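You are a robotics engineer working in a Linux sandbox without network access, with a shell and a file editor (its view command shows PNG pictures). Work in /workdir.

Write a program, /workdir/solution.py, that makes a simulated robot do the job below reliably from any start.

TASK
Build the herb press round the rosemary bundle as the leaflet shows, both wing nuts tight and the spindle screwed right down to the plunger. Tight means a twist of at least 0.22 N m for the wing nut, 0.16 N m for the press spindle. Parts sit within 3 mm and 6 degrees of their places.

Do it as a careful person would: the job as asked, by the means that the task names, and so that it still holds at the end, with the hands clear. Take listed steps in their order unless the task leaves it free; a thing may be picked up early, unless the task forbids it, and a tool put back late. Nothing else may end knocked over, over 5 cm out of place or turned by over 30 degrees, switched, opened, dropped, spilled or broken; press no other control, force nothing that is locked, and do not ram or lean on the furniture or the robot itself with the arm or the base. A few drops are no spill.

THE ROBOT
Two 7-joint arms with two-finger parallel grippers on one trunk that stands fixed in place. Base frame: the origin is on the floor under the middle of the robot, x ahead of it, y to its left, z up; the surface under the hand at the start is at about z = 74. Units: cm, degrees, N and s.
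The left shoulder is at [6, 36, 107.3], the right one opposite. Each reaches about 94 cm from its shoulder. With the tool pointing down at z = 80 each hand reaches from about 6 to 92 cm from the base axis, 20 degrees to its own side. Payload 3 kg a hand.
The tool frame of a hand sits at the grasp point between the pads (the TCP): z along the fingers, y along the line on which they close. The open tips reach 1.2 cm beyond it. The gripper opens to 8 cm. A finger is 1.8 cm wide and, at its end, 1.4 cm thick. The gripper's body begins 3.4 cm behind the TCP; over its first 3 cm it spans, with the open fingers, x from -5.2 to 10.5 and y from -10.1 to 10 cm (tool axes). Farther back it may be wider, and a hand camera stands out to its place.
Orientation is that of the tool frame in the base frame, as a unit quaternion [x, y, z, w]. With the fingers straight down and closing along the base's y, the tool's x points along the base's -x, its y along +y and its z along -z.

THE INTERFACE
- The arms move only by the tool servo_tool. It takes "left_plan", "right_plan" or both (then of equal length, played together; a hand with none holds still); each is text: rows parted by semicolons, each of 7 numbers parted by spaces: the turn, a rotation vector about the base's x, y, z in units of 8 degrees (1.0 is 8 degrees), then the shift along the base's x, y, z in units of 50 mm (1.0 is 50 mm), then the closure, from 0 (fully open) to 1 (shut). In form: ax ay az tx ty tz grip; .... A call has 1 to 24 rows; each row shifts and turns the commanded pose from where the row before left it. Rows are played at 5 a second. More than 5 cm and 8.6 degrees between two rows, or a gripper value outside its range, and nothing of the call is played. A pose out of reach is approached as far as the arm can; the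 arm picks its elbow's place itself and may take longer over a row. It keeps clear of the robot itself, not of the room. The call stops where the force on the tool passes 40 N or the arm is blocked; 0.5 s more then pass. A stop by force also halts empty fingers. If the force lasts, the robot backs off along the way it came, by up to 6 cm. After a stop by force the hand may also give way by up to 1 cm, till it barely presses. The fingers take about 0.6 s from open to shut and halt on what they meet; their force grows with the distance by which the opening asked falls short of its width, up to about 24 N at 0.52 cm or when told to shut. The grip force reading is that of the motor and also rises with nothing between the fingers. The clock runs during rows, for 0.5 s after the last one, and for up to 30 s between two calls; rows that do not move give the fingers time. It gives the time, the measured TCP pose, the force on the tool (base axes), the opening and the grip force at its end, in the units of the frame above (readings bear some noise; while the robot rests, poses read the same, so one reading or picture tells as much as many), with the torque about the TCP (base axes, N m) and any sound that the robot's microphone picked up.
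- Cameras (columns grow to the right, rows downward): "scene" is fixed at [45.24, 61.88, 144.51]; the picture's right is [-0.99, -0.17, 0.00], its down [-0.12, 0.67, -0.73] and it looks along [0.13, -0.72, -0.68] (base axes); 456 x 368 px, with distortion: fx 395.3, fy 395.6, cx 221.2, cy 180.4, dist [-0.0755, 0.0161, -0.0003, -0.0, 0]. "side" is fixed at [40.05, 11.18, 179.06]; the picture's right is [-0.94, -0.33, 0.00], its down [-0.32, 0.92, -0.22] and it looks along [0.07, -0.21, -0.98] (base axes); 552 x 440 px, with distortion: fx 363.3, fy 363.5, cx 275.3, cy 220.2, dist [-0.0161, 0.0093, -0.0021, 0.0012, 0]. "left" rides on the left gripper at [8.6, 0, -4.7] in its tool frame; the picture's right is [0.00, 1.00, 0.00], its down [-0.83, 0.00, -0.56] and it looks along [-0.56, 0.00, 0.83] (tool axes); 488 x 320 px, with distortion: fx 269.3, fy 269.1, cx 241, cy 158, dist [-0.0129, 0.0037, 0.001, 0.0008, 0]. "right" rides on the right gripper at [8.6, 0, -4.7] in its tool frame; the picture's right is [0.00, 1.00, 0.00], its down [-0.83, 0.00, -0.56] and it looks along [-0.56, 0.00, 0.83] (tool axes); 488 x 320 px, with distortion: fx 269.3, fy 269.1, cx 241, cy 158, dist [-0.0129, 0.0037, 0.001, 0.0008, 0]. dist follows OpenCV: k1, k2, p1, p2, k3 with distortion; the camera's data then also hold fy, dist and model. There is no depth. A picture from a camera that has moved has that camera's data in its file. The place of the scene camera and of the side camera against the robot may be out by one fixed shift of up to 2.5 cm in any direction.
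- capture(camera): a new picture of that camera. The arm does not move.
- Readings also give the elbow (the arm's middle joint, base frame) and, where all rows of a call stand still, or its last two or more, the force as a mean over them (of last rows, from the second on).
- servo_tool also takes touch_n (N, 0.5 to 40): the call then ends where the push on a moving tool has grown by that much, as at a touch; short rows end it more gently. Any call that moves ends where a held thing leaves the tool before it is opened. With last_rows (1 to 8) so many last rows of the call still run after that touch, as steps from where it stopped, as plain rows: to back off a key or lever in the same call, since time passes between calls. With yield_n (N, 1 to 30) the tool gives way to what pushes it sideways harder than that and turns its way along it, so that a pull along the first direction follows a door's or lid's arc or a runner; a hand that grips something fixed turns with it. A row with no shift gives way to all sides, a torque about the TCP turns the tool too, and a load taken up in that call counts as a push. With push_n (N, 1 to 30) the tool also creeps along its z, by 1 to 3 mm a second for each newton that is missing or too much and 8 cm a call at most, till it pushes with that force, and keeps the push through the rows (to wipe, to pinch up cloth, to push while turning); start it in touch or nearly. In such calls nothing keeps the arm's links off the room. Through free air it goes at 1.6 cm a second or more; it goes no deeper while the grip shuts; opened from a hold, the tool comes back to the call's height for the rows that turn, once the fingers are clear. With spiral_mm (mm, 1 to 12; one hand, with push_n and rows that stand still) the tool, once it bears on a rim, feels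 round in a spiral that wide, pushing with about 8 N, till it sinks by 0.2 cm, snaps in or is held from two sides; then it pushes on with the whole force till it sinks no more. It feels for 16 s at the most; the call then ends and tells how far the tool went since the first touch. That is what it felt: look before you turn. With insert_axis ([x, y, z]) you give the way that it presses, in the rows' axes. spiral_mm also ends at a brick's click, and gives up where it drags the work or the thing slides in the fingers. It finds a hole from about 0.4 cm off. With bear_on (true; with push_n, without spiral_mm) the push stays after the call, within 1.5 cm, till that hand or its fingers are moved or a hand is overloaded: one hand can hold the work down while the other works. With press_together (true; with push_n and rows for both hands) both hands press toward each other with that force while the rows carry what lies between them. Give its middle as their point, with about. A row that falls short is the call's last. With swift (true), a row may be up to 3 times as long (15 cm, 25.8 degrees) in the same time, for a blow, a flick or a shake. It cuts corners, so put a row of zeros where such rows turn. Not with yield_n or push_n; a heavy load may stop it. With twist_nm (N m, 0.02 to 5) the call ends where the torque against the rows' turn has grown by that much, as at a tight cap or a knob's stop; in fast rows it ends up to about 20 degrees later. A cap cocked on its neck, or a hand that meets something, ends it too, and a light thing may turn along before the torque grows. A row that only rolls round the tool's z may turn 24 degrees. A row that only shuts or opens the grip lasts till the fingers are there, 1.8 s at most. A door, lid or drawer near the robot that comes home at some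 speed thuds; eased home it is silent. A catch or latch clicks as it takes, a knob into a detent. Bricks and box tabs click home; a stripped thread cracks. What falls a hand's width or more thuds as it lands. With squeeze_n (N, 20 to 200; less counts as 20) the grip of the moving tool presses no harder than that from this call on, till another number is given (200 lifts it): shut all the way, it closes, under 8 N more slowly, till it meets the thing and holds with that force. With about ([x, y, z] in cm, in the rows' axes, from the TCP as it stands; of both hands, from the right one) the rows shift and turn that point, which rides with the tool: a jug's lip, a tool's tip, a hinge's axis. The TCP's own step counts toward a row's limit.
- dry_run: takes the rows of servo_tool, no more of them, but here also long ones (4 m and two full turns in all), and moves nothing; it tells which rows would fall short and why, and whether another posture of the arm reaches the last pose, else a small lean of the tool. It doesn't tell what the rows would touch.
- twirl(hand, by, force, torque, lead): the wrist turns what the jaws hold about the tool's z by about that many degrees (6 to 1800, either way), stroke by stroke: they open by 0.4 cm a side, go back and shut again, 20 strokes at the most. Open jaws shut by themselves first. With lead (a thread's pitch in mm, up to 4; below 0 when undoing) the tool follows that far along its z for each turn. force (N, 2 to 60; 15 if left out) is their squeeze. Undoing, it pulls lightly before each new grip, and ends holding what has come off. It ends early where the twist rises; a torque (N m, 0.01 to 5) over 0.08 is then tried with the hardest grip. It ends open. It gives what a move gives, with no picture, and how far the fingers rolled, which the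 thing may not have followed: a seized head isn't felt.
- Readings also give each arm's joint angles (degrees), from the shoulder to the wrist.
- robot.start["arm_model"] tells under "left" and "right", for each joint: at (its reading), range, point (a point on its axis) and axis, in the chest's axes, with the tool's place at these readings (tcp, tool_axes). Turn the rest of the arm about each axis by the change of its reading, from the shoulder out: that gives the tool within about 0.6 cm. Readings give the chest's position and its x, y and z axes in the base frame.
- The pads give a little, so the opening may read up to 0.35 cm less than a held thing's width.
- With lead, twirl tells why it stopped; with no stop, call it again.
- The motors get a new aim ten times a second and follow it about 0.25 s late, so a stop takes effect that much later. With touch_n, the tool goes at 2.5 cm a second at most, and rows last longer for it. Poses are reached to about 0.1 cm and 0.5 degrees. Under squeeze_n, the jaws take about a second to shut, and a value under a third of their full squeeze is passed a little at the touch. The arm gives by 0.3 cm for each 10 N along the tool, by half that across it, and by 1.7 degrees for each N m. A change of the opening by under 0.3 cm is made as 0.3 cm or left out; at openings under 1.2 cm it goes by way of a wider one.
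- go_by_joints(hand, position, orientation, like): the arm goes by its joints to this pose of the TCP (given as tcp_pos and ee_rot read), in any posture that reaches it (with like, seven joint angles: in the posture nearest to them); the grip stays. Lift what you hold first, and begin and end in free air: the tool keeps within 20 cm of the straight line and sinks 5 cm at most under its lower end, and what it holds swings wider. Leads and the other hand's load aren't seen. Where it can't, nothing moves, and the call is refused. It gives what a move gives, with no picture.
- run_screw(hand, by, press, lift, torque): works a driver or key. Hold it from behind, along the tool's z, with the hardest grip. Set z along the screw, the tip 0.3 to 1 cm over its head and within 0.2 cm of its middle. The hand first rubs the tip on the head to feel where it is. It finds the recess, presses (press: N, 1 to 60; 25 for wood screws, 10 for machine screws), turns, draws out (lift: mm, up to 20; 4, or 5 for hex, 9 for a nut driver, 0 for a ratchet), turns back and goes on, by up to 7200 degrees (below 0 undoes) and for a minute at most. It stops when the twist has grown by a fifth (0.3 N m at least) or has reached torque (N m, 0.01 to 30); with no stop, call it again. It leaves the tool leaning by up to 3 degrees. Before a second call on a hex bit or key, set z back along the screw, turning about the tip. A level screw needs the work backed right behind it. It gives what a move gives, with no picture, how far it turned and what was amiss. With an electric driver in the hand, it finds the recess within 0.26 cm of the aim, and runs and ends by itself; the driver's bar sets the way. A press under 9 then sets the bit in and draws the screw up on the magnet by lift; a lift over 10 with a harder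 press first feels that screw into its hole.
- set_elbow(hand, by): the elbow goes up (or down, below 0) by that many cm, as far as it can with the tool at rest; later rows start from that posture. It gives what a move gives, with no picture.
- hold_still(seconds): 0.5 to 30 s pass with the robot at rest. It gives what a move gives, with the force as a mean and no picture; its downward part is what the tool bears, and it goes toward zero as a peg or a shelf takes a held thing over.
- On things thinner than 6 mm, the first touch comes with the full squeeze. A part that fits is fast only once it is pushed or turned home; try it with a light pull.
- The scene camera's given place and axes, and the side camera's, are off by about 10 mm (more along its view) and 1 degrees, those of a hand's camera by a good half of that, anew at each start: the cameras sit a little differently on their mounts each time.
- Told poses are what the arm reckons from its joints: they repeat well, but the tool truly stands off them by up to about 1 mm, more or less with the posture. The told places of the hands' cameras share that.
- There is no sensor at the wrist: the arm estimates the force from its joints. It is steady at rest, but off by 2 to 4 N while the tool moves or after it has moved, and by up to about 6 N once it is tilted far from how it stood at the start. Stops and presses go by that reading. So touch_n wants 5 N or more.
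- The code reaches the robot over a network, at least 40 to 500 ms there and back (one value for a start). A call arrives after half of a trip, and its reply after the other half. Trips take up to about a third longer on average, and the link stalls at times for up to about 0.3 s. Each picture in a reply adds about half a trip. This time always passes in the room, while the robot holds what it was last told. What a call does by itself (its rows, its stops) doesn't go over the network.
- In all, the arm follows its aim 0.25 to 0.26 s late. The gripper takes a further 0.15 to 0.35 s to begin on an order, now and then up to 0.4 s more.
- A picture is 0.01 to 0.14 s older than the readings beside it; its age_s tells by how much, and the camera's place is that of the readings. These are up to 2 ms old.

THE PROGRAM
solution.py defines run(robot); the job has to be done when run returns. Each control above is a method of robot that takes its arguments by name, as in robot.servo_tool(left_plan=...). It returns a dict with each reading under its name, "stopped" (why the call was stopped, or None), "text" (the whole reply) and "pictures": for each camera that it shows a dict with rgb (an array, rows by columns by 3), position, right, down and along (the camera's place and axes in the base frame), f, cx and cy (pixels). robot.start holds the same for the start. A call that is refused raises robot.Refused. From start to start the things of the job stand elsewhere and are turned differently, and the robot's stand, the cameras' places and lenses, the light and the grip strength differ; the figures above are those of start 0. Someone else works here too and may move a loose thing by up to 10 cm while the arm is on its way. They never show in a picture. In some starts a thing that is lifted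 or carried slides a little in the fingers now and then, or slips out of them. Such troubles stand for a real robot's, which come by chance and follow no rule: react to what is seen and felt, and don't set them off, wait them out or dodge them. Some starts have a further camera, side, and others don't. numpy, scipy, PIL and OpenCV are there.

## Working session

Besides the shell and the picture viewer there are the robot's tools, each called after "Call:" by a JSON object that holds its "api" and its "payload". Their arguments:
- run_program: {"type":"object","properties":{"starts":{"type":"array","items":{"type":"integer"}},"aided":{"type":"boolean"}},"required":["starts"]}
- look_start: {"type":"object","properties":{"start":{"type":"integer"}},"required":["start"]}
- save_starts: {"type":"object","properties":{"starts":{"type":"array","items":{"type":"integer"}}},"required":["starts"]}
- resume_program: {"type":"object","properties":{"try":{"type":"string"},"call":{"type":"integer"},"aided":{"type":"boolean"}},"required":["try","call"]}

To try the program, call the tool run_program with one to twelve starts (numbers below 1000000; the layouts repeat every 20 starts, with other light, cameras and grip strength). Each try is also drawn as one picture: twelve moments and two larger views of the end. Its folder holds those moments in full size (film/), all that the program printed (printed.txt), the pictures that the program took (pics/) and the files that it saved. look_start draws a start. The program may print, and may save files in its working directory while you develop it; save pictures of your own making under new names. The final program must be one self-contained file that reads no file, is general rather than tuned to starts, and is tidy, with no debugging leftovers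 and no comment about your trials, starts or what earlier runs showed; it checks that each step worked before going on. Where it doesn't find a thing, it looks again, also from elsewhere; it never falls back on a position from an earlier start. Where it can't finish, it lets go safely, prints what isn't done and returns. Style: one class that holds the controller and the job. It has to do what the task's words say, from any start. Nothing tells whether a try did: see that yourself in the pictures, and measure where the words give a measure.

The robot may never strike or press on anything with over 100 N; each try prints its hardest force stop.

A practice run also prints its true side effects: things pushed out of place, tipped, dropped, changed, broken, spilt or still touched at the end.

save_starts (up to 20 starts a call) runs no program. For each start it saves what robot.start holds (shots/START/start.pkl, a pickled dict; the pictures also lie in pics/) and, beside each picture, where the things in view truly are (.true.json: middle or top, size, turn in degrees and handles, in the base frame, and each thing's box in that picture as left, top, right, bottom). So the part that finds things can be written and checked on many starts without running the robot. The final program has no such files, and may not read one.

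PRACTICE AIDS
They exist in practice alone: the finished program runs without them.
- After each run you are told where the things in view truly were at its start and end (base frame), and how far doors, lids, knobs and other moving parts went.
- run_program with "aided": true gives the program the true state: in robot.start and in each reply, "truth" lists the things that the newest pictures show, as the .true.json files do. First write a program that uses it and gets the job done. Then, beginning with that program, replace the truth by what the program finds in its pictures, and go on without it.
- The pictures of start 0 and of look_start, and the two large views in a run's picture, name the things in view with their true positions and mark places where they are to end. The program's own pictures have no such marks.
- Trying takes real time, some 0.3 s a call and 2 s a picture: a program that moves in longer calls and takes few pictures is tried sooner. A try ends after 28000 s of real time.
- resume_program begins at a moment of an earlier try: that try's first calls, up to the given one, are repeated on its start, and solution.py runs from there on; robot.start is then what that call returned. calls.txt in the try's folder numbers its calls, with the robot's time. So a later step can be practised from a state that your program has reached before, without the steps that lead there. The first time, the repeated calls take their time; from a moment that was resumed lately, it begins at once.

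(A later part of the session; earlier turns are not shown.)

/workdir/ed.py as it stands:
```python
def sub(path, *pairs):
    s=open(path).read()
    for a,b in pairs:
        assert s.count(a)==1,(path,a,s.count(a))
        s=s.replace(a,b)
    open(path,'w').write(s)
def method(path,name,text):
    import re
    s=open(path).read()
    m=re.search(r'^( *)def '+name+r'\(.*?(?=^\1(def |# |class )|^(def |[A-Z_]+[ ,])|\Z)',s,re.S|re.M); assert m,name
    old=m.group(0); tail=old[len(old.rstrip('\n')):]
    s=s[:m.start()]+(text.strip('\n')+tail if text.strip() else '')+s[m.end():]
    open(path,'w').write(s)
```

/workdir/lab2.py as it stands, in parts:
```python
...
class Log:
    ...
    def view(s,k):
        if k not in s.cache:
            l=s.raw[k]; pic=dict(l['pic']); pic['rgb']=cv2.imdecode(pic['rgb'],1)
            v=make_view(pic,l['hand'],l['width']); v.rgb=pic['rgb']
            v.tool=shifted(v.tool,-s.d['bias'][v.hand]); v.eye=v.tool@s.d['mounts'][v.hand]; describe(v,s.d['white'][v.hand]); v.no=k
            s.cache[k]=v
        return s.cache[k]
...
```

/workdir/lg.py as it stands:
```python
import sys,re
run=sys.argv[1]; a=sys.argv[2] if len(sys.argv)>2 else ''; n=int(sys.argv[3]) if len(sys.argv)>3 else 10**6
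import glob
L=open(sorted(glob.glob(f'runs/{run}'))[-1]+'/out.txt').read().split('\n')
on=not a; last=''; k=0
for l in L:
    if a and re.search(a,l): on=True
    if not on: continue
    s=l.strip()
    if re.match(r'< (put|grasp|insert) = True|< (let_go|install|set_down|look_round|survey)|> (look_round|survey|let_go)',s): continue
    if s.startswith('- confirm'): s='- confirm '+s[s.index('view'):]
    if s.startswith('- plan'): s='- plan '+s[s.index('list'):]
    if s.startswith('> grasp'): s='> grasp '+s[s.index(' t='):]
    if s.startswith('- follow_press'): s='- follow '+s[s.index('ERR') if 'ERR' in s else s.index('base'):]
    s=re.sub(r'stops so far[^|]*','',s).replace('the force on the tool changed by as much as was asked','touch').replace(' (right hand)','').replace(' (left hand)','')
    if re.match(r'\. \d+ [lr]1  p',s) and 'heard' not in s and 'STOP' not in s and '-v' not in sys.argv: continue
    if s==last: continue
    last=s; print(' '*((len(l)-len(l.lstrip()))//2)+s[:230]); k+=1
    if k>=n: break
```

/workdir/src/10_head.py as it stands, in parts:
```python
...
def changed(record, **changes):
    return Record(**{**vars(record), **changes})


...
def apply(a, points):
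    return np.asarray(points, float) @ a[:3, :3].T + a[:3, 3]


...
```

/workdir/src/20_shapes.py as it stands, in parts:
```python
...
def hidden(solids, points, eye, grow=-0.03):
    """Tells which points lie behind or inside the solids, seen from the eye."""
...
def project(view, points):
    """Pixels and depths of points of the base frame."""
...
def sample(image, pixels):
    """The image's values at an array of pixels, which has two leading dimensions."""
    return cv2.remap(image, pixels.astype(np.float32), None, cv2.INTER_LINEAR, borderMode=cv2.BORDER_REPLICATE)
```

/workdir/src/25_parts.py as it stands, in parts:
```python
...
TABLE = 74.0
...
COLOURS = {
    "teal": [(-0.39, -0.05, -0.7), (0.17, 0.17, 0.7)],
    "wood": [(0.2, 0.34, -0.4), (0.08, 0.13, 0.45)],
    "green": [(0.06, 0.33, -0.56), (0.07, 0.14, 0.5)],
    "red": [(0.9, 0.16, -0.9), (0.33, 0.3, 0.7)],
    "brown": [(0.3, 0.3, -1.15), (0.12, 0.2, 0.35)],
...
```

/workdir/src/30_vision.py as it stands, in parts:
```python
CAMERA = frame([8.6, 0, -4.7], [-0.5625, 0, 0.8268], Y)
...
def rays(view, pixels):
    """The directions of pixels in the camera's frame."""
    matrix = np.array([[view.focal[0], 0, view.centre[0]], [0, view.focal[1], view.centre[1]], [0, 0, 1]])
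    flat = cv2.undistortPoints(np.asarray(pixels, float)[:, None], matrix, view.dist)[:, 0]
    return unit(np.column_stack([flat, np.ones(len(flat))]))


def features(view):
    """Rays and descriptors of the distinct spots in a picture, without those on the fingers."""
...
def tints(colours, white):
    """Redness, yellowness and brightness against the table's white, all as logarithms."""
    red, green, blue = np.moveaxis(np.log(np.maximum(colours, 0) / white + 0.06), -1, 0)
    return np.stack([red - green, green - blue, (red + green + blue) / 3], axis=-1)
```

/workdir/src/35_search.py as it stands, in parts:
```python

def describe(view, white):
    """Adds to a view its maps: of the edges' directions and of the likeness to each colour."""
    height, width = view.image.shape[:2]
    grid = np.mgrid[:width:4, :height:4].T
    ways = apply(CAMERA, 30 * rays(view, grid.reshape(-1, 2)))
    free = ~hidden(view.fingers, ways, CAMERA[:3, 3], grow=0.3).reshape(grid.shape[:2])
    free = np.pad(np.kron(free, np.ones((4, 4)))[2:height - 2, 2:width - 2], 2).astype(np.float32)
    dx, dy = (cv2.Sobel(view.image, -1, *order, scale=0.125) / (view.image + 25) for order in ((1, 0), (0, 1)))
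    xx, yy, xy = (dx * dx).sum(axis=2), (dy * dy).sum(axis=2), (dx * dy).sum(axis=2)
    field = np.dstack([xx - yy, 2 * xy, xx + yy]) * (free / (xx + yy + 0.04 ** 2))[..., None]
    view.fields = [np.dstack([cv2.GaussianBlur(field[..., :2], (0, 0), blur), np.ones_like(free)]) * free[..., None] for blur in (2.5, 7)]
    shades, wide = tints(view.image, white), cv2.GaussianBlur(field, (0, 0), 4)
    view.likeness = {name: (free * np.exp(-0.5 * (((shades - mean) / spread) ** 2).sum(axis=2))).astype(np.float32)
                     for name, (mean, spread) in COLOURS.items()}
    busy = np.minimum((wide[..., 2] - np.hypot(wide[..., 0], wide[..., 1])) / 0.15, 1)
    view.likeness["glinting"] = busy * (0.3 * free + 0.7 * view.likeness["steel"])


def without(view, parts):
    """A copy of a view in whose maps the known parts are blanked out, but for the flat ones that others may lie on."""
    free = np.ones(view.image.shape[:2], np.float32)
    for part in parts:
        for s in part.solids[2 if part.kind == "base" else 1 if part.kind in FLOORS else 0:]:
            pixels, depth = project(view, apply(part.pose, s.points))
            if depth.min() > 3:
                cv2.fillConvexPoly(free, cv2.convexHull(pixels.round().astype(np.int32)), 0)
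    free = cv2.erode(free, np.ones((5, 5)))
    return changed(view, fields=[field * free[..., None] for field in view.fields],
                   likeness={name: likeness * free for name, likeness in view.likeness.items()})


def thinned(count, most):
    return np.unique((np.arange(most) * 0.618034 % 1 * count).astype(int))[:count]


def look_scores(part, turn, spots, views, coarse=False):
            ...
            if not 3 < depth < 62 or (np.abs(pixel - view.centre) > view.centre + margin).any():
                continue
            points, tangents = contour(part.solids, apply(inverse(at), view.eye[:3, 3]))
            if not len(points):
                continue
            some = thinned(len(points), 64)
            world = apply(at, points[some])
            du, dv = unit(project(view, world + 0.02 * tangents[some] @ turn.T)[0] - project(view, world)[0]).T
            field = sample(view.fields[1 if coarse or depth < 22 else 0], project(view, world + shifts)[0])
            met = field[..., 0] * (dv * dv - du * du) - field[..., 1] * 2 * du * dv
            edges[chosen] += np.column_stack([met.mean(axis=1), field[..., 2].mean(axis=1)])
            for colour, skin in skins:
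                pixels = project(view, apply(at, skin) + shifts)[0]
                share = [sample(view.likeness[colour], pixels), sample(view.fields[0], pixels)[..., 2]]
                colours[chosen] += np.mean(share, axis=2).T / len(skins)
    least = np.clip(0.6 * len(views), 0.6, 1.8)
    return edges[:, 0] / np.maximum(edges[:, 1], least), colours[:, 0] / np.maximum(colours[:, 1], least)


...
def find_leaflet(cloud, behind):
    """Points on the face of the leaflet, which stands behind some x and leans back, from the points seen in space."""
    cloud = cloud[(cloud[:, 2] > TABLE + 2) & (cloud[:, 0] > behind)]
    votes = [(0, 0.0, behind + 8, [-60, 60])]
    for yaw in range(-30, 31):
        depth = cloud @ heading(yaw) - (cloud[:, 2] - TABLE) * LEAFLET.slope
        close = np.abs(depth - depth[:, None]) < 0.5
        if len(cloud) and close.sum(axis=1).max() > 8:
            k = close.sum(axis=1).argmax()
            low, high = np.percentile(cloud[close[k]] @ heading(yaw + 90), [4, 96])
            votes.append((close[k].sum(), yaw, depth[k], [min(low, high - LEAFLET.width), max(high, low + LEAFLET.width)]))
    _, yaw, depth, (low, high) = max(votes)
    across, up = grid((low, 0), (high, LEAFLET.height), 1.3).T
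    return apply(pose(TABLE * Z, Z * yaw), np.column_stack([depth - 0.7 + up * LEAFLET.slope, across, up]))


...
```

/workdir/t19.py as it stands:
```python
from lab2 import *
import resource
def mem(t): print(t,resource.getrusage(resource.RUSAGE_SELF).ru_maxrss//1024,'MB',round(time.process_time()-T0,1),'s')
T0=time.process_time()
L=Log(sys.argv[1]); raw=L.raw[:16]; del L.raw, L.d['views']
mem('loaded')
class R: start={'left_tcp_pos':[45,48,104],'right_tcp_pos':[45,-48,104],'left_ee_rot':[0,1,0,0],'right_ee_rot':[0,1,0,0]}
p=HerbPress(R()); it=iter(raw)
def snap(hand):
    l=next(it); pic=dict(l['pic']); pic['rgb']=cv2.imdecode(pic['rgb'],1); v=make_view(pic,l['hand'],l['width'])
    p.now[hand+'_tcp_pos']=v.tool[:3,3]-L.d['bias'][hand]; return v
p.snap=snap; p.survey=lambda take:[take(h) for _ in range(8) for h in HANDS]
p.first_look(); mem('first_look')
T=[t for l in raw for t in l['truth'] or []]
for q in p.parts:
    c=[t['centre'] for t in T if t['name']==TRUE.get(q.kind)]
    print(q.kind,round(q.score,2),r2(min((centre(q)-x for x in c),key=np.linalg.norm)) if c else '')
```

```bash
cd /workdir && python lg.py 018_start106 'install nut' 400 | grep -vE '^ *- (stroke|follow|lower)|twist_nm.*[0-9]$|> (insert|look_closer)|< look_closer' | sed '/install spindle/,$d' | cut -c1-200
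```

```text
> install nut [62.16 -22.29 75.67] tilt 90.1 sc 0.56 ERR [0.26 -0.19 0.07] ttilt 90 yaw -59/-58 on base [-7.8 0.0 14.8] t=364.3 n=185
 > find nut [62.16 -22.29 75.67] tilt 90.1 sc 0.56 ERR [0.26 -0.19 0.07] ttilt 90 yaw -59/-58 t=364.3 n=185
 < find = None nut [62.01 -22.05 75.57] tilt 90.7 sc 1.00 ERR [0.11 0.05 -0.03] ttilt 90 yaw -58/-58
 - plan list50 = None
 - plan list50 = way(r [61.7 -22.2 76.3] lean 21 roll -22 str 45 glean 70 at [0.0 0.0 1.4] cost 2.9)
 > grasp  t=379.5 n=194
  - confirm view51 = True nut [62.01 -22.05 75.57] tilt 90.5 sc 1.00 ERR [0.11 0.05 -0.03] ttilt 90 yaw -58/-58 rate 1.07
  . 198 r9 {'touch_n': 9} p=[61.76, -22.19, 76.32] F=[-1.2, -0.4, 1.7] M=0.14 w=5.59 g=0.0 q7=24.4
  . 199 r1 {'squeeze_n': 200} p=[61.75, -22.21, 76.29] F=[-1.3, -0.5, 1.8] M=0.15 w=3.74 g=31.2 q7=24.4
 . 200 r5  p=[61.72, -22.23, 82.2] F=[-0.7, -0.9, 0.2] M=-0.16 w=2.39 g=0.0 q7=16.5 STOP stopped in row 5: the held thing left the tool; the commanded pose is now the measured one
 > find nut [61.98 -22.06 81.50] tilt 90.5 sc 0.00 ERR [3.78 -0.06 5.90] ttilt 90 yaw -58/98 t=395.1 n=200
 < find = None nut [58.29 -21.96 75.57] tilt 90.1 sc 1.00 ERR [0.09 0.04 -0.03] ttilt 90 yaw -82/98
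 - plan list93 = None
 - plan list93 = way(r [58.0 -22.0 76.3] lean 20 roll -54 str 41 glean 70 at [0.0 0.0 1.4] cost 2.6)
 > grasp  t=436.0 n=220
  - confirm view61 = True nut [58.29 -21.96 75.58] tilt 90.2 sc 1.00 ERR [0.09 0.04 -0.02] ttilt 90 yaw -82/98 rate 1.04
  . 224 r9 {'touch_n': 9} p=[57.98, -22.06, 76.27] F=[-3.5, -0.1, 1.9] M=0.07 w=5.56 g=0.1 q7=87.4
  . 225 r1 {'squeeze_n': 200} p=[57.91, -22.05, 76.28] F=[-2.4, 0.4, 1.3] M=-0.08 w=3.74 g=31.0 q7=86.4
 - measure_load view62 = True nut [58.27 -22.01 81.54] tilt 90.3 sc 1.00 ERR [-0.03 -0.01 -0.06] ttilt 90 yaw -82/101 held [-1.08 0.00 1.13] ax [0.94 -0.00 -0.34] x [0.10 -0.95 0.29] 1.1
 > put on right board [7.1 2.1 4.3] t=452.9 n=227
 < put = False
 > set_down t=452.9 n=227
  > put on right board [7.1 2.1 4.3] t=452.9 n=227
  < put = False
  > put on right board [-10.0 -9.5 0.8] t=452.9 n=227
   - measure_load view63 = True nut [59.17 -23.99 78.43] tilt 90.2 sc 1.00 ERR [-0.03 0.01 0.03] ttilt 90 yaw -83/100 held [-1.08 0.00 1.13] ax [0.94 -0.00 -0.34] x [0.10 -0.95 0.29] 1.14
    . 232 r5 {'touch_n': 8} p=[58.84, -23.99, 77.18] F=[-2.6, -1.0, 0.7] M=0.07 w=3.74 g=31.3 q7=74.7
     . 233 r5 {'touch_n': 6} p=[58.84, -24.04, 76.39] F=[-2.2, -1.0, 0.1] M=0.11 w=3.74 g=31.2 q7=77.9
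   - confirm view64 = True nut [59.22 -23.98 75.58] tilt 89.6 sc 1.00 ERR [0.02 0.02 -0.02] ttilt 90 yaw -81/100 rate 1.01
 - plan list55 = None
 - plan list55 = way(r [58.9 -24.0 76.3] lean 20 roll -50 str 42 glean 70 at [0.0 0.0 1.4] cost 2.9)
 > grasp  t=467.1 n=239
  - confirm view65 = True nut [59.28 -23.98 75.54] tilt 89.7 sc 1.00 ERR [0.08 0.02 -0.06] ttilt 90 yaw -81/100 rate 1.0
  . 243 r9 {'touch_n': 9} p=[58.97, -24.02, 76.26] F=[-3.1, -1.7, 0.6] M=0.03 w=5.6 g=0.0 q7=76.5
  . 244 r1 {'squeeze_n': 200} p=[58.97, -24.01, 76.26] F=[-3.2, -1.6, 0.6] M=0.03 w=3.74 g=30.8 q7=76.5
 - measure_load view66 = True nut [59.26 -24.00 81.55] tilt 89.8 sc 1.00 ERR [0.06 0.00 -0.05] ttilt 90 yaw -81/101 held [-1.07 0.00 1.16] ax [0.94 -0.00 -0.34] x [0.10 -0.96 0.27] 1.09
 > put on right board [7.1 2.1 4.3] t=480.1 n=246
  . 248 r24  p=[62.69, -27.67, 84.28] F=[-4.1, 0.2, 1.4] M=0.08 w=0.0 g=24.3 q7=34.6 STOP heard: thud | stopped in row 7: the held thing left the tool; the commanded pose is now the measured one
 < put = False
 > find nut [63.02 -27.82 83.60] tilt 80.9 sc 0.00 ERR [1.02 0.48 8.00] ttilt 122 yaw -58/-111 t=483.4 n=249
 < find = None nut [62.06 -28.27 75.50] tilt 120.3 sc 1.00 ERR [0.06 0.03 -0.10] ttilt 122 yaw -112/-111
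 - plan list51 = None
 - plan list51 = way(r [61.8 -28.2 76.2] lean 14 roll -79 str 45 glean 106 at [0.0 0.0 1.4] cost 3.5)
 > grasp  t=496.6 n=257
  - confirm view71 = True nut [62.06 -28.28 75.54] tilt 122.0 sc 1.00 ERR [0.06 0.02 -0.06] ttilt 122 yaw -112/-111 rate 1.11
  . 261 r9 {'touch_n': 9} p=[61.83, -28.21, 76.25] F=[-3.2, 0.2, 1.8] M=0.19 w=5.57 g=0.0 q7=75.3
  . 262 r1 {'squeeze_n': 200} p=[61.83, -28.19, 76.25] F=[-3.1, 0.3, 1.8] M=0.18 w=3.88 g=31.2 q7=75.4
 - measure_load view72 = True nut [62.07 -28.33 81.53] tilt 122.0 sc 1.00 ERR [0.07 -0.03 0.03] ttilt 122 yaw -112/-111 held [-1.11 0.00 0.44] ax [0.96 -0.00 0.28] x [0.00 -1.00 -0.01] 1.04
 > put on right board [-5.0 -9.5 0.8] t=514.0 n=264
  - measure_load view73 = True nut [60.07 -28.89 78.41] tilt 90.2 sc 1.00 ERR [0.07 0.01 0.01] ttilt 90 yaw -111/-111 held [-1.11 0.00 0.44] ax [0.96 -0.00 0.28] x [0.00 -1.00 -0.01] 0.93
   . 269 r5 {'touch_n': 8} p=[60.15, -28.98, 77.22] F=[0.4, -1.3, 0.9] M=0.09 w=3.88 g=30.8 q7=35.7
    . 270 r5 {'touch_n': 6} p=[60.14, -28.96, 76.52] F=[0.4, -0.7, 1.1] M=0.21 w=3.88 g=31.1 q7=35.8
  - confirm view74 = True nut [60.24 -28.67 75.37] tilt 91.3 sc 1.00 ERR [0.24 -0.07 -0.23] ttilt 90 yaw -109/-112 rate 0.82
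 - plan list47 = None
 - plan list47 = way(r [59.9 -28.6 76.3] lean 21 roll -78 str 42 glean 70 at [0.0 0.0 1.4] cost 2.7)
 > grasp  t=528.2 n=276
  - confirm view75 = True nut [60.15 -28.67 75.50] tilt 90.0 sc 1.00 ERR [0.15 -0.07 -0.10] ttilt 90 yaw -112/-112 rate 1.03
  . 280 r9 {'touch_n': 9} p=[59.84, -28.56, 76.25] F=[-3.9, -0.6, 2.5] M=0.15 w=5.57 g=0.0 q7=94.7
  . 281 r1 {'squeeze_n': 200} p=[59.84, -28.56, 76.25] F=[-3.7, -0.6, 1.3] M=0.13 w=3.74 g=30.7 q7=94.6
 - measure_load view76 = True nut [60.15 -28.72 81.56] tilt 89.9 sc 1.00 ERR [0.15 -0.02 -0.04] ttilt 90 yaw -111/-112 held [-1.05 0.00 1.20] ax [0.94 0.00 -0.34] x [-0.10 -0.96 -0.28] 1.1
 > put on right board [7.1 2.1 4.3] t=542.4 n=283
  - measure_load view77 = True nut [73.65 -38.72 81.80] tilt 0.3 sc 1.00 ERR [0.05 -0.02 -0.10] ttilt 1 yaw 40/41 held [-1.05 0.00 1.20] ax [0.94 0.00 -0.34] x [-0.10 -0.96 -0.28] 1.1
   . 289 r5 {'touch_n': 8} p=[73.24, -38.15, 80.34] F=[-9.6, -1.3, 2.1] M=1.26 w=3.74 g=30.9 q7=-35.9
    . 290 r5 {'touch_n': 6} p=[73.25, -38.16, 79.66] F=[-9.6, -0.8, 5.4] M=1.18 w=3.74 g=30.8 q7=-35.6
  - confirm view78 = True nut [73.49 -38.65 79.56] tilt 0.0 sc 1.00 ERR [-0.01 0.15 0.16] ttilt 0 yaw 41/41 rate 0.94
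 - plan list1 = way(r [73.5 -38.6 80.0] lean 0 roll -2 str 59 glean 0 at [0.0 0.0 1.6] cost 0.2)
 > grasp  t=561.1 n=296
  - confirm view79 = True nut [73.54 -38.77 79.39] tilt 0.0 sc 1.00 ERR [0.04 0.03 -0.01] ttilt 0 yaw 41/41 rate 0.97
  . 300 r10 {'touch_n': 9} p=[73.51, -38.86, 79.82] F=[-1.3, -0.8, 1.5] M=0.09 w=4.0 g=0.1 q7=-32.4
  . 301 r1 {'squeeze_n': 200} p=[73.51, -38.86, 79.84] F=[-1.1, -0.8, 1.7] M=0.08 w=1.61 g=30.4 q7=-32.4
 - measure_load view80 = True nut [73.56 -38.82 85.37] tilt 0.2 sc 1.00 ERR [-0.04 -0.02 -0.03] ttilt 0 yaw 41/41 held [0.00 0.00 1.55] ax [0.00 0.00 -1.00] x [-1.00 -0.00 -0.00] 1.15
 > put on base [-7.8 0.0 14.8] t=576.2 n=303
  - measure_load view81 = True nut [74.34 -9.47 92.57] tilt 0.3 sc 1.00 ERR [0.04 -0.07 -0.03] ttilt 0 yaw 108/114 held [0.00 0.00 1.55] ax [0.00 0.00 -1.00] x [-1.00 -0.00 -0.00] 0.8
   . 308 r5 {'touch_n': 8} p=[74.34, -9.69, 91.11] F=[-0.3, -1.3, 0.8] M=0.17 w=1.6 g=31.1 q7=-73.8
    . 309 r7 {'touch_n': 6} p=[74.29, -9.74, 90.32] F=[-2.4, -0.7, 1.2] M=0.12 w=1.57 g=31.3 q7=-73.6 STOP stopped in row 7: touch;
 > screw_down nut [74.32 -9.63 89.89] tilt 0.0 sc 1.00 ERR [0.12 -0.03 -0.01] ttilt 0 yaw 108/120 on base [-7.8 0.0 14.8] t=587.0 n=309
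   . 359 r23 {'twist_nm': 0.42000000000000004} p=[74.25, -9.65, 89.93] F=[-2.9, -1.0, 0.2] M=0.15 w=1.53 g=31.1 q7=-41.3 STOP stopped in row 6: the torque grew by the amount asked; the commanded pose 
 < screw_down = True nut [74.26 -9.59 89.07] tilt 0.0 sc 0.00 ERR [0.06 0.01 -0.03] ttilt 0 yaw 108/101
 > find nut [74.26 -9.59 89.07] tilt 0.0 sc 0.00 ERR [0.06 0.01 -0.03] ttilt 0 yaw 108/101 t=722.5 n=363
 < find = None nut [74.27 -9.66 89.09] tilt 0.0 sc 1.00 ERR [0.07 -0.06 -0.01] ttilt 0 yaw 101/101
> install nut [67.70 -32.15 75.85] tilt 0.0 sc 0.47 ERR [0.20 -0.25 -0.05] ttilt 0 yaw 100/-80 on base [7.8 0.0 14.8] t=734.1 n=369
 > find nut [67.70 -32.15 75.85] tilt 0.0 sc 0.47 ERR [0.20 -0.25 -0.05] ttilt 0 yaw 100/-80 t=734.1 n=369
 < find = None nut [67.56 -31.93 75.90] tilt 0.0 sc 1.00 ERR [0.06 -0.03 0.00] ttilt 0 yaw 100/-80
 - plan list2 = way(r [67.6 -31.9 76.4] lean 0 roll 51 str 54 glean 0 at [0.0 0.0 1.6] cost 0.5)
 > grasp  t=783.9 n=390
  - confirm view94 = True nut [67.57 -31.93 75.89] tilt 0.0 sc 1.00 ERR [0.07 -0.03 -0.01] ttilt 0 yaw 99/-80 rate 1.0
  . 394 r10 {'touch_n': 9} p=[67.57, -31.96, 76.36] F=[-1.4, -0.4, 0.6] M=0.31 w=4.0 g=0.0 q7=-69.4
  . 395 r1 {'squeeze_n': 200} p=[67.57, -31.97, 76.37] F=[-1.5, -0.5, 0.5] M=0.31 w=1.61 g=30.9 q7=-69.4
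 - measure_load view95 = True nut [67.55 -31.97 81.93] tilt 0.1 sc 1.00 ERR [0.05 0.03 0.03] ttilt 0 yaw 99/-80 held [0.00 -0.00 1.55] ax [0.00 0.00 -1.00] x [-1.00 -0.00 -0.00] 1.12
 > put on base [7.8 0.0 14.8] t=797.9 n=397
  - measure_load view96 = True nut [69.53 5.47 92.50] tilt 0.3 sc 1.00 ERR [0.03 -0.03 -0.00] ttilt 0 yaw 123/-52 held [0.00 -0.00 1.55] ax [0.00 0.00 -1.00] x [-1.00 -0.00 -0.00] 0.98
   . 402 r5 {'touch_n': 8} p=[69.5, 5.11, 91.13] F=[-2.1, -1.7, -0.6] M=0.14 w=1.6 g=31.0 q7=-74.2
    . 403 r7 {'touch_n': 6} p=[69.47, 5.18, 90.31] F=[-1.1, -0.9, 0.4] M=0.24 w=1.6 g=30.7 q7=-74.1 STOP stopped in row 7: touch;
 > screw_down nut [69.47 5.15 89.89] tilt 0.0 sc 1.00 ERR [0.07 -0.05 -0.01] ttilt 0 yaw 123/-50 on base [7.8 0.0 14.8] t=808.7 n=403
   . 453 r23 {'twist_nm': 0.42000000000000004} p=[69.42, 5.24, 89.99] F=[-0.3, -1.0, 0.1] M=0.2 w=1.53 g=30.7 q7=-34.4 STOP stopped in row 6: the torque grew by the amount asked; the commanded pose is
 < screw_down = True nut [69.39 5.20 89.07] tilt 0.0 sc 0.00 ERR [-0.01 0.00 -0.03] ttilt 0 yaw 123/-74
 > find nut [69.39 5.20 89.07] tilt 0.0 sc 0.00 ERR [-0.01 0.00 -0.03] ttilt 0 yaw 123/-74 t=947.8 n=458
 < find = None nut [69.43 5.18 89.10] tilt 0.0 sc 1.00 ERR [0.03 -0.02 0.00] ttilt 0 yaw 106/-74
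```

```bash
cd /workdir && grep -E '^\s+\. (35[5-9]|36[0-2]|45[0-7]|56[1-4]) ' runs/018_start106/out.txt | cut -c1-150; echo; python lg.py 018_start116 'install nut' 400 | grep -vE '^ *- (stroke|follow|lower|confirm)|twist_nm.*[0-9]$|> (insert|look_closer|grasp)|< look_closer|touch_n' | sed '/install spindle/,$d' | cut -c1-170; grep -E '> (install|find|set_down)|= False|heard|passed its limit|left the tool' runs/018_start1[01]6/out.txt | grep -v -E 'nut|spindle' | cut -c1-150
```

```text
      . 355 r23 {'twist_nm': 0.42000000000000004} p=[74.24, -9.61, 89.86] F=[-3.8, 0.9, 0.6] M=-0.02 w=1.48 g=31.3 q7=90.8  
    . 356 r1  p=[74.28, -9.63, 89.9] F=[-1.0, -0.4, 0.5] M=0.02 w=5.19 g=0.0 q7=90.8  
    . 358 r1  p=[74.25, -9.64, 89.94] F=[-0.8, 0.0, 0.7] M=-0.08 w=1.48 g=31.7 q7=-76.2  
      . 359 r23 {'twist_nm': 0.42000000000000004} p=[74.25, -9.65, 89.93] F=[-2.9, -1.0, 0.2] M=0.15 w=1.53 g=31.1 q7=-41.3 STOP stopped in row 6 (rig
      . 360 r1  p=[74.25, -9.63, 89.93] F=[-1.5, -1.3, 0.5] M=0.57 w=1.54 g=31.4 q7=-37.5  
    . 361 r1  p=[74.25, -9.63, 89.94] F=[-1.8, -1.0, 0.1] M=0.12 w=5.24 g=0.0 q7=-36.8  
    . 362 r1  p=[74.25, -9.63, 89.93] F=[-1.7, -0.9, 0.2] M=0.12 w=5.24 g=0.0 q7=-36.8  
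    . 450 r1  p=[69.41, 5.23, 89.96] F=[-1.6, -0.1, -1.0] M=0.03 w=5.19 g=0.0 q7=96.9  
    . 452 r1  p=[69.4, 5.22, 89.99] F=[-1.6, 0.6, -0.4] M=0.06 w=1.48 g=31.4 q7=-73.3  
      . 453 r23 {'twist_nm': 0.42000000000000004} p=[69.42, 5.24, 89.99] F=[-0.3, -1.0, 0.1] M=0.2 w=1.53 g=30.7 q7=-34.4 STOP stopped in row 6 (right
      . 454 r1  p=[69.41, 5.22, 89.99] F=[-1.3, -0.4, 0.3] M=0.37 w=1.55 g=31.0 q7=-30.4  
      . 455 r1  p=[69.41, 5.21, 89.99] F=[0.0, -2.4, 0.5] M=0.64 w=1.55 g=31.4 q7=-25.8  
    . 456 r1  p=[69.42, 5.2, 89.98] F=[-0.2, -1.9, 0.1] M=0.08 w=5.17 g=0.0 q7=-24.9  
    . 457 r1  p=[69.41, 5.2, 89.98] F=[-0.1, -1.8, 0.1] M=0.08 w=5.17 g=0.1 q7=-24.9  
      . 561 r24 {'twist_nm': 0.36} p=[71.81, -2.21, 93.4] F=[-4.9, -1.0, 1.2] M=0.16 w=4.54 g=31.3 q7=55.0  
      . 562 r6 {'twist_nm': 0.36} p=[71.84, -2.2, 93.33] F=[0.6, 2.3, 0.2] M=0.48 w=4.54 g=30.8 q7=99.3  
    . 563 r1  p=[71.9, -2.27, 93.34] F=[-0.5, -0.5, -0.2] M=0.11 w=5.82 g=0.1 q7=99.3  
    . 564 r1  p=[71.89, -2.26, 93.34] F=[-0.5, -0.5, -0.1] M=0.11 w=5.82 g=0.2 q7=99.3  

> install nut [59.93 -32.06 75.59] tilt 90.8 sc 0.54 ERR [-0.07 -0.06 -0.01] ttilt 90 yaw 117/118 on base [-7.8 0.0 14.8] t=436.1 n=226
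 > find nut [59.93 -32.06 75.59] tilt 90.8 sc 0.54 ERR [-0.07 -0.06 -0.01] ttilt 90 yaw 117/118 t=436.1 n=226
 < find = None nut [59.96 -32.09 75.57] tilt 90.3 sc 1.00 ERR [-0.04 -0.09 -0.03] ttilt 90 yaw 118/118
 - plan list42 = None
 - plan list42 = way(r [60.2 -31.9 76.0] lean 0 roll -22 str 47 glean -90 at [0.0 0.0 1.4] cost 3.4)
  . 240 r1 {'squeeze_n': 200} p=[60.2, -32.0, 76.02] F=[0.8, -1.7, 0.3] M=0.19 w=3.76 g=23.2 q7=-18.7
 - measure_load view61 = True nut [59.99 -32.10 81.54] tilt 90.4 sc 1.00 ERR [-0.01 -0.10 -0.06] ttilt 90 yaw 118/118 held [1.40 0.00 0.46] ax [-1.00 0.00 -0.00] x [-0.00
 > put on right board [5.0 -4.5 0.8] t=467.9 n=242
  - measure_load view62 = True nut [59.31 -30.52 78.45] tilt 89.7 sc 1.00 ERR [0.01 -0.02 -0.05] ttilt 89 yaw -107/-107 held [1.40 0.00 0.46] ax [-1.00 0.00 -0.00] x [-0.
 - plan list46 = None
 - plan list46 = way(r [58.9 -30.4 76.3] lean 19 roll -72 str 41 glean 70 at [0.0 0.0 1.4] cost 2.6)
  . 260 r1 {'squeeze_n': 200} p=[58.95, -30.4, 76.28] F=[0.0, -1.3, 0.2] M=0.18 w=3.76 g=22.7 q7=34.7
 - measure_load view65 = True nut [59.27 -30.52 81.63] tilt 89.5 sc 1.00 ERR [-0.03 -0.02 0.03] ttilt 90 yaw -106/-106 held [-1.11 0.00 1.06] ax [0.94 0.00 -0.34] x [0.11
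 > put on right board [7.1 2.1 4.3] t=504.1 n=262
  - measure_load view66 = True nut [65.53 -33.48 81.82] tilt 0.2 sc 1.00 ERR [-0.07 0.02 0.12] ttilt 0 yaw 23/24 held [-1.11 0.00 1.06] ax [0.94 0.00 -0.34] x [0.11 -0.95
 - plan list1 = way(r [65.5 -33.4 80.1] lean 0 roll -24 str 51 glean 0 at [0.0 0.0 1.6] cost 0.1)
  . 281 r1 {'squeeze_n': 200} p=[65.67, -33.67, 79.81] F=[0.4, 0.1, -0.2] M=0.18 w=1.62 g=22.6 q7=-34.7
 - measure_load view69 = True nut [65.69 -33.62 85.33] tilt 0.2 sc 1.00 ERR [-0.01 -0.12 -0.07] ttilt 0 yaw 23/23 held [-0.00 -0.00 1.55] ax [-0.00 -0.00 -1.00] x [-1.00 
 > put on base [-7.8 0.0 14.8] t=541.2 n=283
  - measure_load view70 = True nut [75.81 -1.63 92.60] tilt 0.1 sc 1.00 ERR [0.01 -0.03 -0.10] ttilt 0 yaw 123/123 held [-0.00 -0.00 1.55] ax [-0.00 -0.00 -1.00] x [-1.00
 > screw_down nut [75.76 -1.57 89.89] tilt 0.0 sc 1.00 ERR [0.06 0.03 -0.01] ttilt 0 yaw 123/122 on base [-7.8 0.0 14.8] t=553.1 n=289
   . 339 r23 {'twist_nm': 0.42000000000000004} p=[75.75, -1.66, 89.9] F=[-0.3, -0.1, -0.6] M=0.07 w=1.55 g=23.3 q7=-46.8 STOP stopped in row 7: the torque grew by the amo
 < screw_down = True nut [75.75 -1.60 89.07] tilt 0.0 sc 0.00 ERR [0.05 -0.00 -0.03] ttilt 0 yaw 123/99
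 > find nut [75.75 -1.60 89.07] tilt 0.0 sc 0.00 ERR [0.05 -0.00 -0.03] ttilt 0 yaw 123/99 t=689.8 n=343
 < find = None nut [75.74 -1.72 89.07] tilt 0.0 sc 1.00 ERR [0.04 -0.12 -0.03] ttilt 0 yaw 100/99
> install nut [63.93 -18.30 75.60] tilt 88.1 sc 0.50 ERR [-0.07 -0.00 -0.00] ttilt 90 yaw 69/70 on base [7.8 0.0 14.8] t=702.4 n=349
 > find nut [63.93 -18.30 75.60] tilt 88.1 sc 0.50 ERR [-0.07 -0.00 -0.00] ttilt 90 yaw 69/70 t=702.4 n=349
 < find = None nut [63.95 -18.61 75.62] tilt 82.6 sc 1.00 ERR [-0.05 -0.31 0.02] ttilt 90 yaw 50/70
 - plan list95 = None
 - plan list95 = way(r [64.2 -18.8 76.2] lean 13 roll 93 str 56 glean 70 at [0.0 0.0 1.4] cost 3.1)
 < grasp = False
 > find nut [63.95 -18.61 75.62] tilt 82.6 sc 0.00 ERR [-0.05 -0.31 0.02] ttilt 90 yaw 50/70 t=774.6 n=378
 < find = None nut [63.68 -18.51 75.39] tilt 101.4 sc 1.00 ERR [-0.32 -0.21 -0.21] ttilt 90 yaw 72/70
 - plan list36 = None
 - plan list36 = way(r [63.9 -18.7 76.1] lean 5 roll 85 str 52 glean 106 at [0.0 0.0 1.4] cost 3.2)
  . 392 r1 {'squeeze_n': 200} p=[64.09, -18.63, 76.12] F=[1.0, -1.2, 0.6] M=0.06 w=3.72 g=22.7 q7=-116.0
 - measure_load view91 = True nut [63.88 -18.54 81.61] tilt 87.1 sc 1.00 ERR [0.08 -0.04 0.01] ttilt 90 yaw 67/69 held [-1.29 0.12 0.43] ax [0.99 -0.11 0.03] x [-0.11 -0.
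 > put on right board [-7.5 -2.0 0.8] t=806.3 n=394
 < put = False
 > set_down t=806.3 n=394
  > put on right board [7.1 2.1 4.3] t=806.3 n=394
  < put = False
  > put on right board [-7.5 -2.0 0.8] t=806.3 n=394
   - measure_load view92 = True nut [63.43 -18.43 78.43] tilt 89.9 sc 1.00 ERR [0.03 -0.13 0.03] ttilt 93 yaw -21/-20 held [-1.29 0.12 0.43] ax [0.99 -0.11 0.03] x [-0.11
 - plan list54 = None
 - plan list54 = way(r [63.4 -18.6 76.3] lean 20 roll 18 str 49 glean 70 at [0.0 0.0 1.4] cost 2.9)
  . 411 r1 {'squeeze_n': 200} p=[63.32, -18.67, 76.25] F=[2.0, -0.9, 0.8] M=0.26 w=3.76 g=22.5 q7=-74.6
 - measure_load view95 = True nut [63.48 -18.41 81.56] tilt 89.4 sc 1.00 ERR [-0.02 -0.11 -0.04] ttilt 90 yaw -21/-21 held [-1.09 0.00 1.12] ax [0.94 0.00 -0.34] x [0.11 
 > put on right board [7.1 2.1 4.3] t=837.5 n=413
  - measure_load view96 = True nut [65.50 -33.45 81.83] tilt 0.3 sc 1.00 ERR [-0.10 0.05 0.03] ttilt 1 yaw 23/22 held [-1.09 0.00 1.12] ax [0.94 0.00 -0.34] x [0.11 -0.95
 - plan list1 = way(r [65.6 -33.3 80.2] lean 0 roll -26 str 51 glean 0 at [0.0 0.0 1.6] cost 0.1)
  . 431 r1 {'squeeze_n': 200} p=[65.7, -33.52, 79.79] F=[0.5, -1.8, 0.4] M=0.05 w=1.62 g=23.2 q7=-34.8
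 - measure_load view99 = True nut [65.72 -33.55 85.31] tilt 0.2 sc 1.00 ERR [0.02 -0.05 -0.09] ttilt 0 yaw 22/22 held [0.00 -0.00 1.55] ax [-0.00 0.00 -1.00] x [-1.00 0.0
 > put on base [7.8 0.0 14.8] t=871.7 n=433
  - measure_load view100 = True nut [61.90 5.69 92.62] tilt 0.4 sc 1.00 ERR [-0.00 -0.01 -0.08] ttilt 0 yaw 123/123 held [0.00 -0.00 1.55] ax [-0.00 0.00 -1.00] x [-1.00 
 > screw_down nut [61.85 5.36 89.88] tilt 0.0 sc 1.00 ERR [0.05 -0.14 -0.02] ttilt 0 yaw 123/111 on base [7.8 0.0 14.8] t=883.5 n=439
   . 489 r23 {'twist_nm': 0.42000000000000004} p=[61.77, 5.33, 89.98] F=[-0.9, -0.6, 0.9] M=0.09 w=1.53 g=22.6 q7=-27.8 STOP stopped in row 10: the torque grew by the amo
 < screw_down = True nut [61.76 5.42 89.06] tilt 0.0 sc 0.00 ERR [-0.04 0.02 -0.04] ttilt 0 yaw 123/88
 > find nut [61.76 5.42 89.06] tilt 0.0 sc 0.00 ERR [-0.04 0.02 -0.04] ttilt 0 yaw 123/88 t=1015.3 n=493
 < find = None nut [61.80 5.34 89.06] tilt 0.0 sc 1.00 ERR [0.00 -0.06 -0.04] ttilt 0 yaw 88/88
runs/018_start106/out.txt:> install pan [57.28 23.16 76.40] tilt 0.0 sc 1.01 ERR [0.08 -0.04 -0.00] ttilt 0 yaw -8/96 on base [0.0 0.0 1.6] t=42.2 n=2
runs/018_start106/out.txt:> install disc [53.44 40.01 75.68] tilt 13.8 sc 1.07 ERR [0.04 -0.09 -0.02] ttilt 14 yaw -125/-138 on pan [0.0 0.0 0.4] t=11
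runs/018_start106/out.txt:> install tube [54.37 12.65 77.43] tilt 13.3 sc 0.83 ERR [0.07 0.05 -0.07] ttilt 13 yaw -60/-79 on disc [0.0 0.0 1.2] t=152.
runs/018_start106/out.txt:> install bundle [79.17 30.33 77.30] tilt 0.0 sc 0.89 ERR [0.07 0.03 0.00] ttilt 0 yaw 50/176 on tube [0.0 0.0 0.0] t=185.9 
runs/018_start106/out.txt:> install plunger [79.16 19.43 76.56] tilt 0.0 sc 1.18 ERR [0.06 0.03 0.06] ttilt 0 yaw -55/-163 on tube [0.0 0.0 5.0] t=219
runs/018_start106/out.txt:> install sleeve [76.79 -29.02 80.30] tilt 0.0 sc 1.24 ERR [0.09 -0.02 -0.00] ttilt 0 yaw 24/-80 on base [-7.8 0.0 1.6] t=25
runs/018_start106/out.txt:> install sleeve [75.58 -22.12 80.28] tilt 0.0 sc 1.24 ERR [0.08 -0.02 -0.02] ttilt 0 yaw 39/-80 on base [7.8 0.0 1.6] t=293
runs/018_start106/out.txt:> install crossbar [59.45 -37.86 75.68] tilt 0.0 sc 1.07 ERR [0.05 -0.06 -0.02] ttilt 0 yaw 115/115 on base [0.0 0.0 12.6] t
runs/018_start106/out.txt:  . 200 r5  p=[61.72, -22.23, 82.2] F=[-0.7, -0.9, 0.2] M=-0.16 w=2.39 g=0.0 q7=16.5 STOP stopped in row 5 (right hand): the
runs/018_start106/out.txt:  < put = False 
runs/018_start106/out.txt:  > set_down t=452.9 n=227
runs/018_start106/out.txt:    < put = False 
runs/018_start106/out.txt:    . 248 r24  p=[62.69, -27.67, 84.28] F=[-4.1, 0.2, 1.4] M=0.08 w=0.0 g=24.3 q7=34.6 STOP heard: thud | stopped in row 7 (
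runs/018_start106/out.txt:  < put = False 
runs/018_start106/out.txt:    - stroke . 360 = False [74.26 -9.59 87.99]
runs/018_start106/out.txt:    - stroke . 360 = False [69.39 5.20 87.98]
runs/018_start106/out.txt:  < grasp = False 
runs/018_start106/out.txt:  < grasp = False 
runs/018_start116/out.txt:> install pan [59.18 20.44 76.37] tilt 0.0 sc 1.00 ERR [-0.02 -0.06 -0.03] ttilt 0 yaw 3/-2 on base [0.0 0.0 1.6] t=40.9 n=2
runs/018_start116/out.txt:> install disc [55.58 43.33 75.80] tilt 0.0 sc 1.06 ERR [-0.12 -0.07 -0.00] ttilt 0 yaw -1/166 on pan [0.0 0.0 0.4] t=113.4 
runs/018_start116/out.txt:> install tube [73.28 43.80 77.72] tilt 0.0 sc 0.91 ERR [-0.02 -0.00 -0.08] ttilt 0 yaw -14/30 on disc [0.0 0.0 1.2] t=146.8
runs/018_start116/out.txt:> install bundle [70.55 26.84 77.25] tilt 0.0 sc 0.86 ERR [-0.05 -0.06 -0.05] ttilt 0 yaw 127/-53 on tube [0.0 0.0 0.0] t=17
runs/018_start116/out.txt:> install plunger [74.63 17.49 76.18] tilt 18.0 sc 1.08 ERR [-0.07 -0.01 -0.02] ttilt 18 yaw 33/-12 on tube [0.0 0.0 5.0] t=
runs/018_start116/out.txt:> install sleeve [71.63 -25.08 80.23] tilt 0.0 sc 1.30 ERR [0.03 -0.08 -0.07] ttilt 0 yaw -6/-97 on base [-7.8 0.0 1.6] t=24
runs/018_start116/out.txt:> install sleeve [72.53 -18.14 80.23] tilt 0.0 sc 1.26 ERR [0.03 -0.04 -0.07] ttilt 0 yaw 28/-97 on base [7.8 0.0 1.6] t=287
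runs/018_start116/out.txt:> install crossbar [49.56 -16.28 75.52] tilt 27.6 sc 1.07 ERR [-0.04 -0.08 0.02] ttilt 28 yaw 83/-97 on base [0.0 0.0 12.6] 
runs/018_start116/out.txt:  > set_down t=338.9 n=172
runs/018_start116/out.txt:    < put = False 
runs/018_start116/out.txt:    < put = False 
runs/018_start116/out.txt:      - confirm crossbar [52.19 -27.10 79.86] tilt 36.5 sc 1.07 ERR [0.29 -1.00 4.16] ttilt 0 yaw -88/91 view48 = False cros
runs/018_start116/out.txt:  > find crossbar [52.19 -27.10 79.86] tilt 36.5 sc 0.00 ERR [0.29 -1.00 4.16] ttilt 0 yaw -88/91 t=361.6 n=186
runs/018_start116/out.txt:    < insert = False 
runs/018_start116/out.txt:    - stroke . 360 = False [75.75 -1.60 87.98]
runs/018_start116/out.txt:  < grasp = False 
runs/018_start116/out.txt:  < put = False 
runs/018_start116/out.txt:  > set_down t=806.3 n=394
runs/018_start116/out.txt:    < put = False 
runs/018_start116/out.txt:    - stroke . 360 = False [61.76 5.42 87.97]
runs/018_start116/out.txt:  > set_down t=1044.2 n=507
runs/018_start116/out.txt:  < grasp = False 
runs/018_start116/out.txt:    - confirm crossbar [68.73 1.96 87.50] tilt 0.0 sc 1.00 ERR [0.03 0.16 -0.00] ttilt 0 yaw 153/153 view115 = False crossba
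runs/018_start116/out.txt:    . 549 r1  p=[66.34, -3.32, 97.97] F=[2.3, -1.5, 1.4] M=0.39 w=7.98 g=0.0 q7=-142.2  heard: thud
runs/018_start116/out.txt:        . 551 r24  p=[63.65, 4.29, 107.35] F=[-0.1, -0.1, 0.6] M=0.09 w=7.98 g=0.1 q7=49.4  heard: thud
```

```bash
cd /workdir
python - <<'EOF'
from ed import *
method('src/35_search.py','describe','''
def describe(view, white):
    """Adds to a view its maps: of what the fingers leave free, of the edges' directions and of the likeness to each colour."""
    height, width = view.image.shape[:2]
    pixels = np.mgrid[:width:4, :height:4].T
    ways = apply(CAMERA, 30 * rays(view, pixels.reshape(-1, 2)))
    free = ~hidden(view.fingers, ways, CAMERA[:3, 3], grow=0.3).reshape(pixels.shape[:2])
    view.free = np.pad(np.kron(free, np.ones((4, 4)))[2:height - 2, 2:width - 2], 2).astype(np.float32)
    dx, dy = (cv2.Sobel(view.image, -1, *order, scale=0.125) / (view.image + 25) for order in ((1, 0), (0, 1)))
    xx, yy, xy = (dx * dx).sum(axis=2), (dy * dy).sum(axis=2), (dx * dy).sum(axis=2)
    field = np.dstack([xx - yy, 2 * xy, xx + yy]) * (view.free / (xx + yy + 0.04 ** 2))[..., None]
    view.fields = [cv2.GaussianBlur(field[..., :2], (0, 0), blur)[::2, ::2].copy() for blur in (2.5, 7)]
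    shades, wide = tints(view.image, white), cv2.GaussianBlur(field, (0, 0), 4)
    likeness = {name: np.exp(-0.5 * (((shades - np.float32(mean)) / np.float32(spread)) ** 2).sum(axis=2))
                for name, (mean, spread) in COLOURS.items()}
    busy = np.clip((wide[..., 2] - np.hypot(wide[..., 0], wide[..., 1])) / 0.15, 0, 1)
    likeness["glinting"] = busy * (0.3 + 0.7 * likeness["steel"])
    view.likeness = {name: np.uint8(255 * like + 0.5) for name, like in likeness.items()}
''')
sub('src/35_search.py',
('''    free = cv2.erode(free, np.ones((5, 5)))
    return changed(view, fields=[field * free[..., None] for field in view.fields],
                   likeness={name: likeness * free for name, likeness in view.likeness.items()})
''','''    return changed(view, free=view.free * cv2.erode(free, np.ones((5, 5))))
'''),
('''            field = sample(view.fields[1 if coarse or depth < 22 else 0], project(view, world + shifts)[0])
            met = field[..., 0] * (dv * dv - du * du) - field[..., 1] * 2 * du * dv
            edges[chosen] += np.column_stack([met.mean(axis=1), field[..., 2].mean(axis=1)])
''','''            pixels = project(view, world + shifts)[0]
            field, free = sample(view.fields[1 if coarse or depth < 22 else 0], pixels / 2), sample(view.free, pixels)
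            met = field[..., 0] * (dv * dv - du * du) - field[..., 1] * 2 * du * dv
            edges[chosen] += np.mean([free * met, free], axis=2).T
'''),
('''                share = [sample(view.likeness[colour], pixels), sample(view.fields[0], pixels)[..., 2]]
                colours[chosen] += np.mean(share, axis=2).T / len(skins)
''','''                free = sample(view.free, pixels)
                colours[chosen] += np.mean([free * sample(view.likeness[colour], pixels) / 255, free], axis=2).T / len(skins)
'''),
('''    cloud = cloud[(cloud[:, 2] > TABLE + 2) & (cloud[:, 0] > behind)]
''','''    cloud = cloud[(cloud[:, 2] > TABLE + 2) & (cloud[:, 0] > behind)]
    cloud = cloud[thinned(len(cloud), 600)]
'''))
EOF
python t19.py 018_start106
cat > t20.py <<'EOF'
import resource,sys
def mem(t): print(t,resource.getrusage(resource.RUSAGE_SELF).ru_maxrss//1024)
mem('py'); import numpy; mem('np'); import cv2; mem('cv2'); import scipy.spatial, scipy.optimize; mem('scipy')
from lab2 import *; mem('src')
L=Log('018_start106'); mem('log'); v=L.view(0); mem('view'); features(v); mem('sift')
EOF
python t20.py
```

```text
loaded 120 MB 0.0 s
first_look 216 MB 55.5 s
base 0.94 [0.09 -0.03 -0.05]
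left board 1.02 
right board 0.8 
pan 1.01 [0.08 -0.04 -0.00]
disc 1.07 [0.04 -0.09 -0.02]
bundle 0.89 [0.07 0.03 0.00]
plunger 1.18 [0.06 0.03 0.06]
tube 0.83 [0.07 0.05 -0.07]
sleeve 1.24 [0.08 -0.02 -0.02]
sleeve 1.24 [0.09 -0.02 -0.00]
crossbar 1.07 [0.05 -0.06 -0.02]
spindle 0.77 [0.04 0.03 -0.08]
nut 0.56 [0.06 0.01 0.07]
nut 0.47 [0.10 -0.05 -0.05]
py 10
np 27
cv2 42
scipy 88
src 96
log 119
view 147
sift 167
```

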